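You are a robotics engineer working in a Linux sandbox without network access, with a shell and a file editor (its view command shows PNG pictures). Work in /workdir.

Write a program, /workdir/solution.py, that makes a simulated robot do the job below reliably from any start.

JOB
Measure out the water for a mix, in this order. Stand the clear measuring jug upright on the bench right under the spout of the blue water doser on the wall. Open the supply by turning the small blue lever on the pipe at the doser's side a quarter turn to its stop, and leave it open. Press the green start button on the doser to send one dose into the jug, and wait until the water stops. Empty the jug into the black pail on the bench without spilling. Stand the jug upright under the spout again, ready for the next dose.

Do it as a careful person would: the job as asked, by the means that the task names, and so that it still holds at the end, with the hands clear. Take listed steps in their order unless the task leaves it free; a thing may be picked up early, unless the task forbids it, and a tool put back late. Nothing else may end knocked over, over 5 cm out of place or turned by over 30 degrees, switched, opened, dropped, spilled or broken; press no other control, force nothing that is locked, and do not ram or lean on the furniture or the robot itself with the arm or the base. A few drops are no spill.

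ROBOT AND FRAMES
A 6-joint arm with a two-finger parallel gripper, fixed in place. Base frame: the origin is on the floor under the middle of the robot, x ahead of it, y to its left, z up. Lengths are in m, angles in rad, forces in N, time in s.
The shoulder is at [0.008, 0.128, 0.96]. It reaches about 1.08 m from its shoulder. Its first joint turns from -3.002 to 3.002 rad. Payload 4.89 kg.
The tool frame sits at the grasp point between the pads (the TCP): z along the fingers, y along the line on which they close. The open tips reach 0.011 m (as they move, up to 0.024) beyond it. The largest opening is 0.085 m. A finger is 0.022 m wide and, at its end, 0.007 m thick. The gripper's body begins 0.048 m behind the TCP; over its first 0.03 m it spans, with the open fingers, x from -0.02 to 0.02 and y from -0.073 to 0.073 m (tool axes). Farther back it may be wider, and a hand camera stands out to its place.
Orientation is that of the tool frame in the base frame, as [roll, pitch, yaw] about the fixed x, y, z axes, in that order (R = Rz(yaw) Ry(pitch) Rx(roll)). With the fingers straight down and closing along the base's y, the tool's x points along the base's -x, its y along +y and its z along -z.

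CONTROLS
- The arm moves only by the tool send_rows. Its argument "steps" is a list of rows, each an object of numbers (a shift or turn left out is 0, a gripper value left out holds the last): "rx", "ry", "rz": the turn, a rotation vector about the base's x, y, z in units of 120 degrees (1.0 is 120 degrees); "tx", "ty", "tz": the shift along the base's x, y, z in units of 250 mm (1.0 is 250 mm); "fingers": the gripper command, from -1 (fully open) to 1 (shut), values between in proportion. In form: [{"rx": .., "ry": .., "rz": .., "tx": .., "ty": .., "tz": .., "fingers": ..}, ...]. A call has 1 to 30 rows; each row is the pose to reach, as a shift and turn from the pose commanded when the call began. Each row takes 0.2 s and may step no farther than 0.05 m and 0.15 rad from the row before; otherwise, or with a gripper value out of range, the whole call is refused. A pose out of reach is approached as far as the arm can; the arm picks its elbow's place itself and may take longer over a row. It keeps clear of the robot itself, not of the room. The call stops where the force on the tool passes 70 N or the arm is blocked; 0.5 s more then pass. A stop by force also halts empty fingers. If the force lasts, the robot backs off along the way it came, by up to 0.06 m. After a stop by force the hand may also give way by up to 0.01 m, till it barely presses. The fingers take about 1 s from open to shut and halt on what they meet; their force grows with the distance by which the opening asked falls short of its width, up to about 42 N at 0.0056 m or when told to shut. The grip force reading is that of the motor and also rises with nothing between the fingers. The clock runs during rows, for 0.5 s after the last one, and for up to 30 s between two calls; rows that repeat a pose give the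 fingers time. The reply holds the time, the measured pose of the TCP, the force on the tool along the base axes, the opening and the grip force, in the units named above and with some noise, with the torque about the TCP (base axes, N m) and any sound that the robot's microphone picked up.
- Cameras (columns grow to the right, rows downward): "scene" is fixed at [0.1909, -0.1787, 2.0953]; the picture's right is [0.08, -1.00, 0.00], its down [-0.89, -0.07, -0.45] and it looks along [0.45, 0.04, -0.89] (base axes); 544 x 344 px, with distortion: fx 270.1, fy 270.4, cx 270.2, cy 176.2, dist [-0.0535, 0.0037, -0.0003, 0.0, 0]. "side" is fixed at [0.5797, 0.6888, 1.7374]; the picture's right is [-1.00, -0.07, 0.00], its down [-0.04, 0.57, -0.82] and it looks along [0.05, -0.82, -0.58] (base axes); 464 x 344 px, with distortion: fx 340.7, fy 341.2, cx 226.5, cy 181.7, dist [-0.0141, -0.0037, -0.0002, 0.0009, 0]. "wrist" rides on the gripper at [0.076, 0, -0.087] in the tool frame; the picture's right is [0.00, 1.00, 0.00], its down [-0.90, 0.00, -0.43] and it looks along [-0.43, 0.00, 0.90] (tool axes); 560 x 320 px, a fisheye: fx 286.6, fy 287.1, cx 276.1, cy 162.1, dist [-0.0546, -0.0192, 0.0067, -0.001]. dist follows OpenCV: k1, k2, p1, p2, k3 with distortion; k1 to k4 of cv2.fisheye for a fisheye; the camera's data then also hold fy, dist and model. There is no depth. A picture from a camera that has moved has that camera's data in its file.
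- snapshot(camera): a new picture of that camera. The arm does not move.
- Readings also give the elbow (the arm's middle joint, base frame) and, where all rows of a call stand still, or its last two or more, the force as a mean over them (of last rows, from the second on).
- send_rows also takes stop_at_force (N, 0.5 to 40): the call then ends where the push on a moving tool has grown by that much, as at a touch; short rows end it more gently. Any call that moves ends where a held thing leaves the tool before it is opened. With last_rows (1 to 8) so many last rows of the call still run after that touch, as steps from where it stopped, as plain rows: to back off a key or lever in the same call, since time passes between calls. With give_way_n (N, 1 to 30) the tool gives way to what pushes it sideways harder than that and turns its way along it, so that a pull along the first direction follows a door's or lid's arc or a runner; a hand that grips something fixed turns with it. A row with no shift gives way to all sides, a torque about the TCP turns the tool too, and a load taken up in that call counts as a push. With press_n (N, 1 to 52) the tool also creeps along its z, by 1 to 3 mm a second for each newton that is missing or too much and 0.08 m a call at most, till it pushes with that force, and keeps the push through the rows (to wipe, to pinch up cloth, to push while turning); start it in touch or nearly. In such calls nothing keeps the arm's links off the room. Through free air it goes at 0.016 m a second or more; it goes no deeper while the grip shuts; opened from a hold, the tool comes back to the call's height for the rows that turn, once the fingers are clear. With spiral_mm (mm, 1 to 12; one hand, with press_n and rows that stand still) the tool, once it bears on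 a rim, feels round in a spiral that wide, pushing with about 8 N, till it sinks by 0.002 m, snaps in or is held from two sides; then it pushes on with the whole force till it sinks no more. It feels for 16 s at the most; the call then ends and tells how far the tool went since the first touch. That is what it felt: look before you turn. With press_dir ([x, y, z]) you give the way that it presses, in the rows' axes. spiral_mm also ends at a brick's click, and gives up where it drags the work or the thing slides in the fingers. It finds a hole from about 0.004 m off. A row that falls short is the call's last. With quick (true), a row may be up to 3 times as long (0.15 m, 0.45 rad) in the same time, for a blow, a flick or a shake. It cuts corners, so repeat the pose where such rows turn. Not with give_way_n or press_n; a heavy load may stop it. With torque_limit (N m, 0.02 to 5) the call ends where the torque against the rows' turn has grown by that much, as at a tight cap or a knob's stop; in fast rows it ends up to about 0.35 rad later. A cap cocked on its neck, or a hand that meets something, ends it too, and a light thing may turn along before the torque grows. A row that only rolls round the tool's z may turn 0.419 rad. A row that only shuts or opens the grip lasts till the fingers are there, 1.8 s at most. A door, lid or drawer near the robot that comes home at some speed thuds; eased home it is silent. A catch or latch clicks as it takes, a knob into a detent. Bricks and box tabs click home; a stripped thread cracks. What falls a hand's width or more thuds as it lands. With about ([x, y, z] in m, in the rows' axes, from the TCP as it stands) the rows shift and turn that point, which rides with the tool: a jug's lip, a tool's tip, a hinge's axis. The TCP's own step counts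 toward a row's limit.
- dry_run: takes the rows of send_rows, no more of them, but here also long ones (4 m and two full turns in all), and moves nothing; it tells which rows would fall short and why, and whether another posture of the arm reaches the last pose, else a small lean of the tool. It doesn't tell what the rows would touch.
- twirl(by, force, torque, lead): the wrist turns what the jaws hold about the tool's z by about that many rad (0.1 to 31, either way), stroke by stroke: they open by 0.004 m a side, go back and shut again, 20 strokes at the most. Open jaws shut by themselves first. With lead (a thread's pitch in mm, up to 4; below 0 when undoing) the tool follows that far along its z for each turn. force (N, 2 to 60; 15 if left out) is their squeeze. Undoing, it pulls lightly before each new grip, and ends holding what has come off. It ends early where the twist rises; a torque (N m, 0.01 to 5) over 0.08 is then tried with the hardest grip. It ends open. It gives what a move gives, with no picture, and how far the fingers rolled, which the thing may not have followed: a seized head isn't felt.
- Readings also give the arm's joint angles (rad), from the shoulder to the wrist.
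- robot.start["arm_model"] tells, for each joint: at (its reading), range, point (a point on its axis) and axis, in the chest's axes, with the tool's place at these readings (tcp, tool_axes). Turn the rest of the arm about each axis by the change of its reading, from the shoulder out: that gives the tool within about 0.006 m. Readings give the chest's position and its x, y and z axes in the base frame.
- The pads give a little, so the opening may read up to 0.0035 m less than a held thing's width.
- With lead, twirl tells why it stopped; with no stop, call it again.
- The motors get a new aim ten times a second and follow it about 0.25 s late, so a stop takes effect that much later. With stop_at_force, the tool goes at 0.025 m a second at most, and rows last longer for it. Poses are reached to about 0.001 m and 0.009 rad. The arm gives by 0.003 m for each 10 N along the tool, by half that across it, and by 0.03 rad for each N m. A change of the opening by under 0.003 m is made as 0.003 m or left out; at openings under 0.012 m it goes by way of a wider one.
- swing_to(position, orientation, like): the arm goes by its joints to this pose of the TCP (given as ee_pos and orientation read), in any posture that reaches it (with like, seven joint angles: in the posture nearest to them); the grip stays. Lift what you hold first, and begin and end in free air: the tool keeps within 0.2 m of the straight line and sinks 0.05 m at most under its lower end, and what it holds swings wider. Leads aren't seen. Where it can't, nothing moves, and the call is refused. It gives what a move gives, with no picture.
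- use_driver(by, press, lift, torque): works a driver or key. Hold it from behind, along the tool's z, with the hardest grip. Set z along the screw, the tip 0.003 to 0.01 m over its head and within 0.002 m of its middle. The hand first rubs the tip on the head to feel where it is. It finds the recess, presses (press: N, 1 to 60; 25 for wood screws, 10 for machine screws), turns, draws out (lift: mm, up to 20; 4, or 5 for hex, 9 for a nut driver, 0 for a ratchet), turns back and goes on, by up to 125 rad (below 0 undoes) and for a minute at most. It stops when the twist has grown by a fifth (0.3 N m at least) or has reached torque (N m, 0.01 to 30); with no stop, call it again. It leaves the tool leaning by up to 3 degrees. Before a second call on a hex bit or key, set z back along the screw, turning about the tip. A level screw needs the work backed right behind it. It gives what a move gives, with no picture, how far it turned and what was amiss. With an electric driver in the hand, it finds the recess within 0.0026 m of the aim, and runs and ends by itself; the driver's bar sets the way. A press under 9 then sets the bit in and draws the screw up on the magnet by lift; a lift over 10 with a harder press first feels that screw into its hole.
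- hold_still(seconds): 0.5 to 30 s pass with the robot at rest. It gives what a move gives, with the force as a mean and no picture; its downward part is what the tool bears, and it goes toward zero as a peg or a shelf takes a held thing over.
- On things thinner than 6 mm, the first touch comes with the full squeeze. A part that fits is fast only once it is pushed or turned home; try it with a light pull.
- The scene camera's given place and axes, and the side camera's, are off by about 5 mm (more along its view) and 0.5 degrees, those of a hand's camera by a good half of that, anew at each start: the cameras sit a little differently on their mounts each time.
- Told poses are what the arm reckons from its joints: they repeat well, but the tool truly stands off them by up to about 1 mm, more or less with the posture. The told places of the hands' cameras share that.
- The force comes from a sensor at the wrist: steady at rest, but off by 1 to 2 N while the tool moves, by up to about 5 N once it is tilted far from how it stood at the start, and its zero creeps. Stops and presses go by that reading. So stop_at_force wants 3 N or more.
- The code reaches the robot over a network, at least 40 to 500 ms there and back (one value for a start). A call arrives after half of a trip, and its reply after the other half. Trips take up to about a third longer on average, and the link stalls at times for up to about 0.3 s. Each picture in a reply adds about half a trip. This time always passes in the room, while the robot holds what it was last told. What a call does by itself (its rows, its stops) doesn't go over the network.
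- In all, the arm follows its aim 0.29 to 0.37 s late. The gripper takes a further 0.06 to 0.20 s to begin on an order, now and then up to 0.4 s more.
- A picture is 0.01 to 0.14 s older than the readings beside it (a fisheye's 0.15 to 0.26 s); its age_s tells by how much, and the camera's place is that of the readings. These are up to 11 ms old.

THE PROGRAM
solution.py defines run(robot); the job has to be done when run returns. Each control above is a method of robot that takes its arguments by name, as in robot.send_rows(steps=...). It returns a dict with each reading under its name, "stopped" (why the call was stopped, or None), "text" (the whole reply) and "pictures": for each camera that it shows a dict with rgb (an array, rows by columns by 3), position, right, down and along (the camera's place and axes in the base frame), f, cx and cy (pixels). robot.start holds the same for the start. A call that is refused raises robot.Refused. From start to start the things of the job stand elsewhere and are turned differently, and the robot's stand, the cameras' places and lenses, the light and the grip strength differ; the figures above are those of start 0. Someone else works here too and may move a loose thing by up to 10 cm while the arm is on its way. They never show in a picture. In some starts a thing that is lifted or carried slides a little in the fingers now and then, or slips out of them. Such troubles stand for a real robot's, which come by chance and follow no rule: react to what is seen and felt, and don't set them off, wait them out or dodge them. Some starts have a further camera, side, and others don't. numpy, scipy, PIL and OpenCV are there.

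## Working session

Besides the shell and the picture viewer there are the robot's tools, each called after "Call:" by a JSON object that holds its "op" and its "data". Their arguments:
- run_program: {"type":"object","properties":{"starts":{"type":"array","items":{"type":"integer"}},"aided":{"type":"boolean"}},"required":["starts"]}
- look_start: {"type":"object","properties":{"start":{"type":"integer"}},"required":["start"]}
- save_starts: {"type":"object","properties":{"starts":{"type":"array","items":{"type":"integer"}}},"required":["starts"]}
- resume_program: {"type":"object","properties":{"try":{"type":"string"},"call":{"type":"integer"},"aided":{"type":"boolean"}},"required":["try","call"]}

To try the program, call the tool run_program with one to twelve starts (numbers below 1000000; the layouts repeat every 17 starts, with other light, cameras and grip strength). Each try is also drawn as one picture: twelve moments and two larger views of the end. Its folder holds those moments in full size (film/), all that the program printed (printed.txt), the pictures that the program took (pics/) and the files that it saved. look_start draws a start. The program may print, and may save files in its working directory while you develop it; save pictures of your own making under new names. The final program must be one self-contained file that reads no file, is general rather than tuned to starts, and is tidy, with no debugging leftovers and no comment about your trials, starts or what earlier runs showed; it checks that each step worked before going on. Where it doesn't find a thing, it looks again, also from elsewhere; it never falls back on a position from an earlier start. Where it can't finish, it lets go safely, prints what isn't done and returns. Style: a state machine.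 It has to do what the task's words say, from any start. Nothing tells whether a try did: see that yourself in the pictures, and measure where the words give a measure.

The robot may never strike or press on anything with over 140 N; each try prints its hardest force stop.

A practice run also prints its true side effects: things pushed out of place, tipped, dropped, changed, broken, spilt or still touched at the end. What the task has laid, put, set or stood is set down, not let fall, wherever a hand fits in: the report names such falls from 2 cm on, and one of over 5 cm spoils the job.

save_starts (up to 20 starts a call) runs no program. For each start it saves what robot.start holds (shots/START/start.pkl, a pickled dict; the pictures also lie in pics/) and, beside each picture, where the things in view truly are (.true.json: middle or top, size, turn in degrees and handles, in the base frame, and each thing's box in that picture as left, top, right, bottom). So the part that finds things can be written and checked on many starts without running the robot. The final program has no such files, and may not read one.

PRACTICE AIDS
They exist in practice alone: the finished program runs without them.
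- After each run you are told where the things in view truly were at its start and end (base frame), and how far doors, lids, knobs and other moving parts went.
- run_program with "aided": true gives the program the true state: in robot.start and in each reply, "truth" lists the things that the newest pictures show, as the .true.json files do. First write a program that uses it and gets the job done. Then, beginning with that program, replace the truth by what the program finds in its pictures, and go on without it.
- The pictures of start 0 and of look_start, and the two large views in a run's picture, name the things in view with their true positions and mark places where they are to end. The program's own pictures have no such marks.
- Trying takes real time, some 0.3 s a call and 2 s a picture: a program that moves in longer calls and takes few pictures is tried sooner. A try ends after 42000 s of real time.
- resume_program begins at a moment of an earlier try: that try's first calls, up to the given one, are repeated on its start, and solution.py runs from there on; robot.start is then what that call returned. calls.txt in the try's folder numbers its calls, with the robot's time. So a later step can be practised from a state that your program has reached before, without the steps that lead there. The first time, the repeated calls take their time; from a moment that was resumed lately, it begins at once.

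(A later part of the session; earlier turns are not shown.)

Call:
{"op": "run_program", "data": {"starts": [102,103,104,105,106,107,108,109,110,111,112,113]}}

```text
start 102: the program ran to its end; ended at 281 s after 124 calls; force stops 0; side effects: none; picture: runs/014_start102/film.png
truly, at the start (base frame, m): measuring jug middle [0.464, 0.026, 0.93], turned 76.0 degrees; doser stand top [0.79, -0.15, 0.86], turned -90.0 degrees; doser stop valve middle [0.963, 0.08, 1.246], turned to 0.0 degrees (shut 0.0, open 90.0); doser start button middle [0.895, -0.21, 1.2], slid to -0.0 (shut 0.0, open 0.004); mixing pail middle [0.455, -0.419, 0.925], turned -84.0 degrees
truly, at the end (base frame, m): measuring jug middle [0.795, -0.125, 0.93], turned 81.0 degrees; doser stand top [0.79, -0.15, 0.86], turned -90.0 degrees; doser stop valve middle [0.963, 0.106, 1.22], turned to 90.0 degrees (shut 0.0, open 90.0); doser start button middle [0.895, -0.21, 1.2], slid to -0.0 (shut 0.0, open 0.004); mixing pail middle [0.455, -0.419, 0.925], turned -84.0 degrees; crusted spatula middle [0.466, -0.23, 0.87], turned 2.0 degrees
truly, parts that move: doser stop valve turns from 0 (shut) to 90 (open) degrees: 0 at the start, 0 to 90 on the way, 90 at the end; doser start button slides from 0 (shut) to 4 (open) mm: -0 at the start, -0 to 3.8 on the way, -0 at the end; doser dial turns from 0 (shut) to 120 (open) degrees: 0 at the start, 0 to 0 on the way, 0 at the end; tap spout turns from 0 (shut) to 60 (open) degrees: 0 at the start, 0 to 0 on the way, 0 at the end
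   0.0 s  find_doser
   7.0 s  measure_doser
  27.9 s  survey
  32.9 s  check_jug
  38.6 s  take_empty_jug
  61.0 s  stand_jug
  74.1 s  check_jug
  81.0 s  open_supply
 129.9 s  check_jug
 136.6 s  press_start
 149.5 s  await_dose
 158.0 s  check_jug
 163.5 s  lift_full_jug
 186.6 s  poise_jug
 200.1 s  pour
 240.2 s  stand_jug
 262.2 s  check_jug
 267.5 s  finish
Done: the dose is in the pail, and the jug stands under the spout.

start 103: the program ran to its end; ended at 253 s after 124 calls; force stops 0; side effects: none; picture: runs/014_start103/film.png
truly, at the start (base frame, m): measuring jug middle [0.37, -0.052, 0.93], turned -72.0 degrees; doser stand top [0.74, -0.2, 0.86], turned -90.0 degrees; doser stop valve middle [0.913, 0.03, 1.246], turned to 0.0 degrees (shut 0.0, open 90.0); doser start button middle [0.845, -0.26, 1.2], slid to -0.0 (shut 0.0, open 0.004); mixing pail middle [0.417, -0.443, 0.925], turned -3.0 degrees
truly, at the end (base frame, m): measuring jug middle [0.744, -0.175, 0.93], turned 81.0 degrees; doser stand top [0.74, -0.2, 0.86], turned -90.0 degrees; doser stop valve middle [0.913, 0.056, 1.22], turned to 90.0 degrees (shut 0.0, open 90.0); doser start button middle [0.845, -0.26, 1.2], slid to -0.0 (shut 0.0, open 0.004); mixing pail middle [0.417, -0.443, 0.925], turned -3.0 degrees; crusted spatula middle [0.451, -0.227, 0.87], turned 2.0 degrees
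truly, parts that move: doser stop valve turns from 0 (shut) to 90 (open) degrees: 0 at the start, 0 to 90 on the way, 90 at the end; doser start button slides from 0 (shut) to 4 (open) mm: -0 at the start, -0 to 3.8 on the way, -0 at the end; doser dial turns from 0 (shut) to 120 (open) degrees: 0 at the start, 0 to 0 on the way, 0 at the end; tap spout turns from 0 (shut) to 60 (open) degrees: 0 at the start, 0 to 0 on the way, 0 at the end
   0.0 s  find_doser
   6.7 s  measure_doser
  24.2 s  survey
  28.4 s  check_jug
  33.2 s  take_empty_jug
  53.9 s  stand_jug
  71.8 s  check_jug
  78.2 s  open_supply
 122.3 s  check_jug
 128.3 s  press_start
 139.6 s  await_dose
 146.8 s  check_jug
 151.4 s  lift_full_jug
 172.0 s  poise_jug
 183.7 s  pour
 217.2 s  stand_jug
 236.2 s  check_jug
 240.9 s  finish
Done: the dose is in the pail, and the jug stands under the spout.

start 104: the program ran to its end; ended at 255 s after 123 calls; force stops 0; side effects: none; picture: runs/014_start104/film.png
truly, at the start (base frame, m): measuring jug middle [0.706, -0.095, 0.93], turned 165.0 degrees; doser stand top [0.79, -0.2, 0.86], turned -90.0 degrees; doser stop valve middle [0.963, 0.03, 1.246], turned to 0.0 degrees (shut 0.0, open 90.0); doser start button middle [0.895, -0.26, 1.2], slid to -0.0 (shut 0.0, open 0.004); mixing pail middle [0.558, -0.463, 0.925], turned -88.0 degrees
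truly, at the end (base frame, m): measuring jug middle [0.795, -0.174, 0.93], turned 79.0 degrees; doser stand top [0.79, -0.2, 0.86], turned -90.0 degrees; doser stop valve middle [0.963, 0.056, 1.22], turned to 90.0 degrees (shut 0.0, open 90.0); doser start button middle [0.895, -0.26, 1.2], slid to -0.0 (shut 0.0, open 0.004); mixing pail middle [0.558, -0.463, 0.925], turned -88.0 degrees; crusted spatula middle [0.532, -0.28, 0.87], turned 2.0 degrees
truly, parts that move: doser stop valve turns from 0 (shut) to 90 (open) degrees: 0 at the start, 0 to 90 on the way, 90 at the end; doser start button slides from 0 (shut) to 4 (open) mm: -0 at the start, -0 to 3.3 on the way, -0 at the end; doser dial turns from 0 (shut) to 120 (open) degrees: 0 at the start, 0 to 0 on the way, 0 at the end; tap spout turns from 0 (shut) to 60 (open) degrees: 0 at the start, 0 to 0 on the way, 0 at the end
   0.0 s  find_doser
   7.3 s  measure_doser
  26.0 s  survey
  30.5 s  check_jug
  35.7 s  take_empty_jug
  54.1 s  stand_jug
  66.6 s  check_jug
  73.2 s  open_supply
 119.6 s  check_jug
 125.8 s  press_start
 137.8 s  await_dose
 145.5 s  check_jug
 150.3 s  lift_full_jug
 171.7 s  poise_jug
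 183.0 s  pour
 218.0 s  stand_jug
 237.7 s  check_jug
 242.6 s  finish
Done: the dose is in the pail, and the jug stands under the spout.

start 105: the program ran to its end; ended at 245 s after 123 calls; force stops 0; side effects: none; picture: runs/014_start105/film.png
truly, at the start (base frame, m): measuring jug middle [0.454, -0.019, 0.93], turned -178.0 degrees; doser stand top [0.74, -0.2, 0.86], turned -90.0 degrees; doser stop valve middle [0.913, 0.03, 1.246], turned to 0.0 degrees (shut 0.0, open 90.0); doser start button middle [0.845, -0.26, 1.2], slid to -0.0 (shut 0.0, open 0.004); mixing pail middle [0.508, -0.376, 0.925], turned -2.0 degrees
truly, at the end (base frame, m): measuring jug middle [0.744, -0.175, 0.93], turned 81.0 degrees; doser stand top [0.74, -0.2, 0.86], turned -90.0 degrees; doser stop valve middle [0.913, 0.056, 1.22], turned to 90.0 degrees (shut 0.0, open 90.0); doser start button middle [0.845, -0.26, 1.2], slid to -0.0 (shut 0.0, open 0.004); mixing pail middle [0.508, -0.376, 0.925], turned -2.0 degrees; crusted spatula middle [0.451, -0.21, 0.87], turned 2.0 degrees
truly, parts that move: doser stop valve turns from 0 (shut) to 90 (open) degrees: 0 at the start, 0 to 90 on the way, 90 at the end; doser start button slides from 0 (shut) to 4 (open) mm: -0 at the start, -0 to 3.3 on the way, -0 at the end; doser dial turns from 0 (shut) to 120 (open) degrees: 0 at the start, 0 to 0 on the way, 0 at the end; tap spout turns from 0 (shut) to 60 (open) degrees: 0 at the start, 0 to 0 on the way, 0 at the end
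   0.0 s  find_doser
   6.4 s  measure_doser
  24.1 s  survey
  28.4 s  check_jug
  33.4 s  take_empty_jug
  51.1 s  stand_jug
  64.2 s  check_jug
  70.7 s  open_supply
 114.1 s  check_jug
 120.3 s  press_start
 131.9 s  await_dose
 139.3 s  check_jug
 143.9 s  lift_full_jug
 164.7 s  poise_jug
 175.4 s  pour
 209.1 s  stand_jug
 228.0 s  check_jug
 232.8 s  finish
Done: the dose is in the pail, and the jug stands under the spout.

start 106: the program ran to its end; ended at 274 s after 134 calls; force stops 0; side effects: none; picture: runs/014_start106/film.png
truly, at the start (base frame, m): measuring jug middle [0.578, -0.154, 0.93], turned -1.0 degrees; doser stand top [0.69, -0.2, 0.86], turned -90.0 degrees; doser stop valve middle [0.863, 0.03, 1.246], turned to 0.0 degrees (shut 0.0, open 90.0); doser start button middle [0.795, -0.26, 1.2], slid to -0.0 (shut 0.0, open 0.004); mixing pail middle [0.362, -0.464, 0.925], turned 48.0 degrees
truly, at the end (base frame, m): measuring jug middle [0.696, -0.174, 0.93], turned 80.0 degrees; doser stand top [0.69, -0.2, 0.86], turned -90.0 degrees; doser stop valve middle [0.863, 0.056, 1.22], turned to 90.0 degrees (shut 0.0, open 90.0); doser start button middle [0.795, -0.26, 1.2], slid to -0.0 (shut 0.0, open 0.004); mixing pail middle [0.362, -0.464, 0.925], turned 48.0 degrees; crusted spatula middle [0.43, -0.28, 0.87], turned 2.0 degrees
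truly, parts that move: doser stop valve turns from 0 (shut) to 90 (open) degrees: 0 at the start, 0 to 90 on the way, 90 at the end; doser start button slides from 0 (shut) to 4 (open) mm: -0 at the start, -0 to 3.3 on the way, -0 at the end; doser dial turns from 0 (shut) to 120 (open) degrees: 0 at the start, 0 to 0 on the way, 0 at the end; tap spout turns from 0 (shut) to 60 (open) degrees: 0 at the start, 0 to 0 on the way, 0 at the end
   0.0 s  find_doser
   6.6 s  measure_doser
  25.4 s  survey
  31.1 s  check_jug
  47.2 s  take_empty_jug
  67.8 s  stand_jug
  86.8 s  check_jug
  91.8 s  open_supply
 137.6 s  check_jug
 143.3 s  press_start
 155.2 s  await_dose
 162.8 s  check_jug
 167.7 s  lift_full_jug
 189.3 s  poise_jug
 201.2 s  pour
 236.1 s  stand_jug
 256.5 s  check_jug
 261.5 s  finish
Done: the dose is in the pail, and the jug stands under the spout.

start 107: the program ran to its end; ended at 276 s after 123 calls; force stops 0; side effects: none; picture: runs/014_start107/film.png
truly, at the start (base frame, m): measuring jug middle [0.423, -0.133, 0.93], turned 55.0 degrees; doser stand top [0.74, -0.2, 0.86], turned -90.0 degrees; doser stop valve middle [0.913, 0.03, 1.246], turned to 0.0 degrees (shut 0.0, open 90.0); doser start button middle [0.845, -0.26, 1.2], slid to -0.0 (shut 0.0, open 0.004); mixing pail middle [0.526, -0.514, 0.925], turned -107.0 degrees
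truly, at the end (base frame, m): measuring jug middle [0.744, -0.175, 0.93], turned 81.0 degrees; doser stand top [0.74, -0.2, 0.86], turned -90.0 degrees; doser stop valve middle [0.913, 0.056, 1.22], turned to 90.0 degrees (shut 0.0, open 90.0); doser start button middle [0.845, -0.26, 1.2], slid to -0.0 (shut 0.0, open 0.004); mixing pail middle [0.526, -0.514, 0.925], turned -107.0 degrees; crusted spatula middle [0.451, -0.32, 0.87], turned 2.0 degrees
truly, parts that move: doser stop valve turns from 0 (shut) to 90 (open) degrees: 0 at the start, 0 to 90 on the way, 90 at the end; doser start button slides from 0 (shut) to 4 (open) mm: -0 at the start, -0 to 3.4 on the way, -0 at the end; doser dial turns from 0 (shut) to 120 (open) degrees: 0 at the start, 0 to 0 on the way, 0 at the end; tap spout turns from 0 (shut) to 60 (open) degrees: 0 at the start, 0 to 0 on the way, 0 at the end
   0.0 s  find_doser
   6.9 s  measure_doser
  27.5 s  survey
  32.5 s  check_jug
  37.8 s  take_empty_jug
  60.9 s  stand_jug
  73.4 s  check_jug
  80.3 s  open_supply
 129.6 s  check_jug
 136.4 s  press_start
 149.1 s  await_dose
 157.5 s  check_jug
 163.1 s  lift_full_jug
 186.4 s  poise_jug
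 198.6 s  pour
 235.3 s  stand_jug
 256.7 s  check_jug
 261.9 s  finish
Done: the dose is in the pail, and the jug stands under the spout.

start 108: the program ran to its end; ended at 248 s after 123 calls; force stops 0; side effects: none; picture: runs/014_start108/film.png
truly, at the start (base frame, m): measuring jug middle [0.398, 0.015, 0.93], turned 95.0 degrees; doser stand top [0.69, -0.15, 0.86], turned -90.0 degrees; doser stop valve middle [0.863, 0.08, 1.246], turned to 0.0 degrees (shut 0.0, open 90.0); doser start button middle [0.795, -0.21, 1.2], slid to -0.0 (shut 0.0, open 0.004); mixing pail middle [0.422, -0.323, 0.925], turned 171.0 degrees
truly, at the end (base frame, m): measuring jug middle [0.693, -0.124, 0.93], turned 80.0 degrees; doser stand top [0.69, -0.15, 0.86], turned -90.0 degrees; doser stop valve middle [0.863, 0.106, 1.22], turned to 90.0 degrees (shut 0.0, open 90.0); doser start button middle [0.795, -0.21, 1.2], slid to -0.0 (shut 0.0, open 0.004); mixing pail middle [0.422, -0.323, 0.925], turned 172.0 degrees; crusted spatula middle [0.401, -0.156, 0.87], turned 2.0 degrees
truly, parts that move: doser stop valve turns from 0 (shut) to 90 (open) degrees: 0 at the start, 0 to 90 on the way, 90 at the end; doser start button slides from 0 (shut) to 4 (open) mm: -0 at the start, -0 to 3.3 on the way, -0 at the end; doser dial turns from 0 (shut) to 120 (open) degrees: 0 at the start, 0 to 0 on the way, 0 at the end; tap spout turns from 0 (shut) to 60 (open) degrees: 0 at the start, 0 to 0 on the way, 0 at the end
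   0.0 s  find_doser
   7.7 s  measure_doser
  25.7 s  survey
  30.1 s  check_jug
  35.1 s  take_empty_jug
  54.9 s  stand_jug
  65.3 s  check_jug
  70.4 s  open_supply
 115.5 s  check_jug
 121.0 s  press_start
 132.7 s  await_dose
 140.1 s  check_jug
 145.0 s  lift_full_jug
 166.0 s  poise_jug
 177.2 s  pour
 211.1 s  stand_jug
 231.0 s  check_jug
 236.1 s  finish
Done: the dose is in the pail, and the jug stands under the spout.

start 109: the program ran to its end; ended at 247 s after 123 calls; force stops 0; side effects: none; picture: runs/014_start109/film.png
truly, at the start (base frame, m): measuring jug middle [0.502, -0.026, 0.93], turned 167.0 degrees; doser stand top [0.74, -0.2, 0.86], turned -90.0 degrees; doser stop valve middle [0.913, 0.03, 1.246], turned to 0.0 degrees (shut 0.0, open 90.0); doser start button middle [0.845, -0.26, 1.2], slid to -0.0 (shut 0.0, open 0.004); mixing pail middle [0.466, -0.379, 0.925], turned -65.0 degrees
truly, at the end (base frame, m): measuring jug middle [0.744, -0.174, 0.93], turned 80.0 degrees; doser stand top [0.74, -0.2, 0.86], turned -90.0 degrees; doser stop valve middle [0.913, 0.056, 1.22], turned to 90.0 degrees (shut 0.0, open 90.0); doser start button middle [0.845, -0.26, 1.2], slid to -0.0 (shut 0.0, open 0.004); mixing pail middle [0.466, -0.379, 0.925], turned -65.0 degrees; crusted spatula middle [0.451, -0.199, 0.87], turned 2.0 degrees
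truly, parts that move: doser stop valve turns from 0 (shut) to 90 (open) degrees: 0 at the start, 0 to 90 on the way, 90 at the end; doser start button slides from 0 (shut) to 4 (open) mm: -0 at the start, -0 to 3.5 on the way, -0 at the end; doser dial turns from 0 (shut) to 120 (open) degrees: 0 at the start, 0 to 0 on the way, 0 at the end; tap spout turns from 0 (shut) to 60 (open) degrees: 0 at the start, 0 to 0 on the way, 0 at the end
   0.0 s  find_doser
   7.0 s  measure_doser
  24.8 s  survey
  29.1 s  check_jug
  34.0 s  take_empty_jug
  51.8 s  stand_jug
  64.5 s  check_jug
  71.0 s  open_supply
 116.0 s  check_jug
 122.0 s  press_start
 133.5 s  await_dose
 140.8 s  check_jug
 145.6 s  lift_full_jug
 166.3 s  poise_jug
 177.3 s  pour
 210.9 s  stand_jug
 229.7 s  check_jug
 234.5 s  finish
Done: the dose is in the pail, and the jug stands under the spout.

start 110: the program ran to its end; ended at 266 s after 123 calls; force stops 0; side effects: none; picture: runs/014_start110/film.png
truly, at the start (base frame, m): measuring jug middle [0.575, -0.036, 0.93], turned 63.0 degrees; doser stand top [0.79, -0.2, 0.86], turned -90.0 degrees; doser stop valve middle [0.963, 0.03, 1.246], turned to 0.0 degrees (shut 0.0, open 90.0); doser start button middle [0.895, -0.26, 1.2], slid to -0.0 (shut 0.0, open 0.004); mixing pail middle [0.549, -0.416, 0.925], turned 156.0 degrees
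truly, at the end (base frame, m): measuring jug middle [0.795, -0.175, 0.93], turned 81.0 degrees; doser stand top [0.79, -0.2, 0.86], turned -90.0 degrees; doser stop valve middle [0.963, 0.056, 1.22], turned to 90.0 degrees (shut 0.0, open 90.0); doser start button middle [0.895, -0.26, 1.2], slid to -0.0 (shut 0.0, open 0.004); mixing pail middle [0.549, -0.416, 0.925], turned 156.0 degrees; crusted spatula middle [0.501, -0.217, 0.87], turned 2.0 degrees
truly, parts that move: doser stop valve turns from 0 (shut) to 90 (open) degrees: 0 at the start, 0 to 90 on the way, 90 at the end; doser start button slides from 0 (shut) to 4 (open) mm: -0 at the start, -0 to 3.8 on the way, -0 at the end; doser dial turns from 0 (shut) to 120 (open) degrees: 0 at the start, 0 to 0 on the way, 0 at the end; tap spout turns from 0 (shut) to 60 (open) degrees: 0 at the start, 0 to 0 on the way, 0 at the end
   0.0 s  find_doser
   6.9 s  measure_doser
  26.3 s  survey
  31.0 s  check_jug
  36.3 s  take_empty_jug
  58.0 s  stand_jug
  69.6 s  check_jug
  76.3 s  open_supply
 124.6 s  check_jug
 131.1 s  press_start
 143.5 s  await_dose
 151.5 s  check_jug
 156.7 s  lift_full_jug
 179.1 s  poise_jug
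 191.1 s  pour
 226.9 s  stand_jug
 247.1 s  check_jug
 252.2 s  finish
Done: the dose is in the pail, and the jug stands under the spout.

start 111: the program ran to its end; ended at 246 s after 123 calls; force stops 0; side effects: none; picture: runs/014_start111/film.png
truly, at the start (base frame, m): measuring jug middle [0.532, -0.114, 0.93], turned 107.0 degrees; doser stand top [0.79, -0.2, 0.86], turned -90.0 degrees; doser stop valve middle [0.963, 0.03, 1.246], turned to 0.0 degrees (shut 0.0, open 90.0); doser start button middle [0.895, -0.26, 1.2], slid to -0.0 (shut 0.0, open 0.004); mixing pail middle [0.426, -0.469, 0.925], turned 177.0 degrees
truly, at the end (base frame, m): measuring jug middle [0.794, -0.177, 0.93], turned 81.0 degrees; doser stand top [0.79, -0.2, 0.86], turned -90.0 degrees; doser stop valve middle [0.963, 0.056, 1.22], turned to 90.0 degrees (shut 0.0, open 90.0); doser start button middle [0.895, -0.26, 1.2], slid to -0.0 (shut 0.0, open 0.004); mixing pail middle [0.426, -0.469, 0.925], turned 177.0 degrees; crusted spatula middle [0.457, -0.28, 0.87], turned 2.0 degrees
truly, parts that move: doser stop valve turns from 0 (shut) to 90 (open) degrees: 0 at the start, 0 to 90 on the way, 90 at the end; doser start button slides from 0 (shut) to 4 (open) mm: -0 at the start, -0 to 3.8 on the way, -0 at the end; doser dial turns from 0 (shut) to 120 (open) degrees: 0 at the start, 0 to 0 on the way, 0 at the end; tap spout turns from 0 (shut) to 60 (open) degrees: 0 at the start, 0 to 0 on the way, 0 at the end
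   0.0 s  find_doser
   6.7 s  measure_doser
  23.9 s  survey
  28.2 s  check_jug
  32.4 s  take_empty_jug
  50.7 s  stand_jug
  62.4 s  check_jug
  68.8 s  open_supply
 113.1 s  check_jug
 119.0 s  press_start
 130.6 s  await_dose
 137.7 s  check_jug
 142.4 s  lift_full_jug
 162.5 s  poise_jug
 174.7 s  pour
 208.9 s  stand_jug
 228.9 s  check_jug
 233.7 s  finish
Done: the dose is in the pail, and the jug stands under the spout.

start 112: the program ran to its end; ended at 308 s after 129 calls; force stops 0; side effects: none; picture: runs/014_start112/film.png
truly, at the start (base frame, m): measuring jug middle [0.689, 0.018, 0.93], turned -5.0 degrees; doser stand top [0.79, -0.15, 0.86], turned -90.0 degrees; doser stop valve middle [0.963, 0.08, 1.246], turned to 0.0 degrees (shut 0.0, open 90.0); doser start button middle [0.895, -0.21, 1.2], slid to -0.0 (shut 0.0, open 0.004); mixing pail middle [0.572, -0.364, 0.925], turned -93.0 degrees
truly, at the end (base frame, m): measuring jug middle [0.794, -0.124, 0.93], turned 81.0 degrees; doser stand top [0.79, -0.15, 0.86], turned -90.0 degrees; doser stop valve middle [0.963, 0.106, 1.22], turned to 90.0 degrees (shut 0.0, open 90.0); doser start button middle [0.895, -0.21, 1.2], slid to -0.0 (shut 0.0, open 0.004); mixing pail middle [0.572, -0.364, 0.925], turned -93.0 degrees; crusted spatula middle [0.501, -0.149, 0.87], turned 2.0 degrees
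truly, parts that move: doser stop valve turns from 0 (shut) to 90 (open) degrees: 0 at the start, 0 to 90 on the way, 90 at the end; doser start button slides from 0 (shut) to 4 (open) mm: -0 at the start, -0 to 3.8 on the way, -0 at the end; doser dial turns from 0 (shut) to 120 (open) degrees: 0 at the start, 0 to 0 on the way, 0 at the end; tap spout turns from 0 (shut) to 60 (open) degrees: 0 at the start, 0 to 0 on the way, 0 at the end
   0.0 s  find_doser
   7.9 s  measure_doser
  30.3 s  survey
  35.8 s  check_jug
  55.4 s  take_empty_jug
  80.3 s  stand_jug
  94.0 s  check_jug
 101.1 s  open_supply
 152.7 s  check_jug
 159.8 s  press_start
 172.9 s  await_dose
 182.0 s  check_jug
 188.0 s  lift_full_jug
 212.9 s  poise_jug
 226.1 s  pour
 265.0 s  stand_jug
 287.7 s  check_jug
 293.2 s  finish
Done: the dose is in the pail, and the jug stands under the spout.

start 113: the program ran to its end; ended at 259 s after 123 calls; force stops 0; side effects: none; picture: runs/014_start113/film.png
truly, at the start (base frame, m): measuring jug middle [0.669, -0.028, 0.93], turned 65.0 degrees; doser stand top [0.74, -0.15, 0.86], turned -90.0 degrees; doser stop valve middle [0.913, 0.08, 1.246], turned to 0.0 degrees (shut 0.0, open 90.0); doser start button middle [0.845, -0.21, 1.2], slid to -0.0 (shut 0.0, open 0.004); mixing pail middle [0.481, -0.41, 0.925], turned -103.0 degrees
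truly, at the end (base frame, m): measuring jug middle [0.74, -0.123, 0.93], turned 76.0 degrees; doser stand top [0.74, -0.15, 0.86], turned -90.0 degrees; doser stop valve middle [0.913, 0.106, 1.22], turned to 90.0 degrees (shut 0.0, open 90.0); doser start button middle [0.845, -0.21, 1.2], slid to -0.0 (shut 0.0, open 0.004); mixing pail middle [0.481, -0.41, 0.925], turned -103.0 degrees; crusted spatula middle [0.495, -0.23, 0.87], turned 2.0 degrees
truly, parts that move: doser stop valve turns from 0 (shut) to 90 (open) degrees: 0 at the start, 0 to 90 on the way, 90 at the end; doser start button slides from 0 (shut) to 4 (open) mm: -0 at the start, -0 to 3.7 on the way, -0 at the end; doser dial turns from 0 (shut) to 120 (open) degrees: 0 at the start, 0 to 0 on the way, 0 at the end; tap spout turns from 0 (shut) to 60 (open) degrees: 0 at the start, 0 to 0 on the way, 0 at the end
   0.0 s  find_doser
   6.6 s  measure_doser
  25.8 s  survey
  30.5 s  check_jug
  35.8 s  take_empty_jug
  57.2 s  stand_jug
  67.4 s  check_jug
  74.1 s  open_supply
 120.4 s  check_jug
 126.8 s  press_start
 138.7 s  await_dose
 146.6 s  check_jug
 151.7 s  lift_full_jug
 173.6 s  poise_jug
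 185.6 s  pour
 220.7 s  stand_jug
 240.4 s  check_jug
 245.7 s  finish
Done: the dose is in the pail, and the jug stands under the spout.
```

```bash
cd /workdir; cmp solution.py dev/final_v1.py && echo same; ls runs | tail -15; ls runs/014_start102 runs/014_start102/film; tail -5 runs/014_start102/calls.txt | cut -c1-250
```

```text
same
013_start31
013_start32
013_start33
014_start102
014_start103
014_start104
014_start105
014_start106
014_start107
014_start108
014_start109
014_start110
014_start111
014_start112
014_start113
runs/014_start102:
calls.txt
film
film.png
pics
printed.txt
solution.py

runs/014_start102/film:
00_0s.png
01_17s.png
02_34s.png
03_51s.png
04_71s.png
05_91s.png
06_118s.png
07_144s.png
08_174s.png
09_200s.png
10_242s.png
11_281s.png
120 274.5 s hold_still
121 274.8 s snapshot
122 279.5 s send_rows
123 280.8 s hold_still
124 281.1 s snapshot
```

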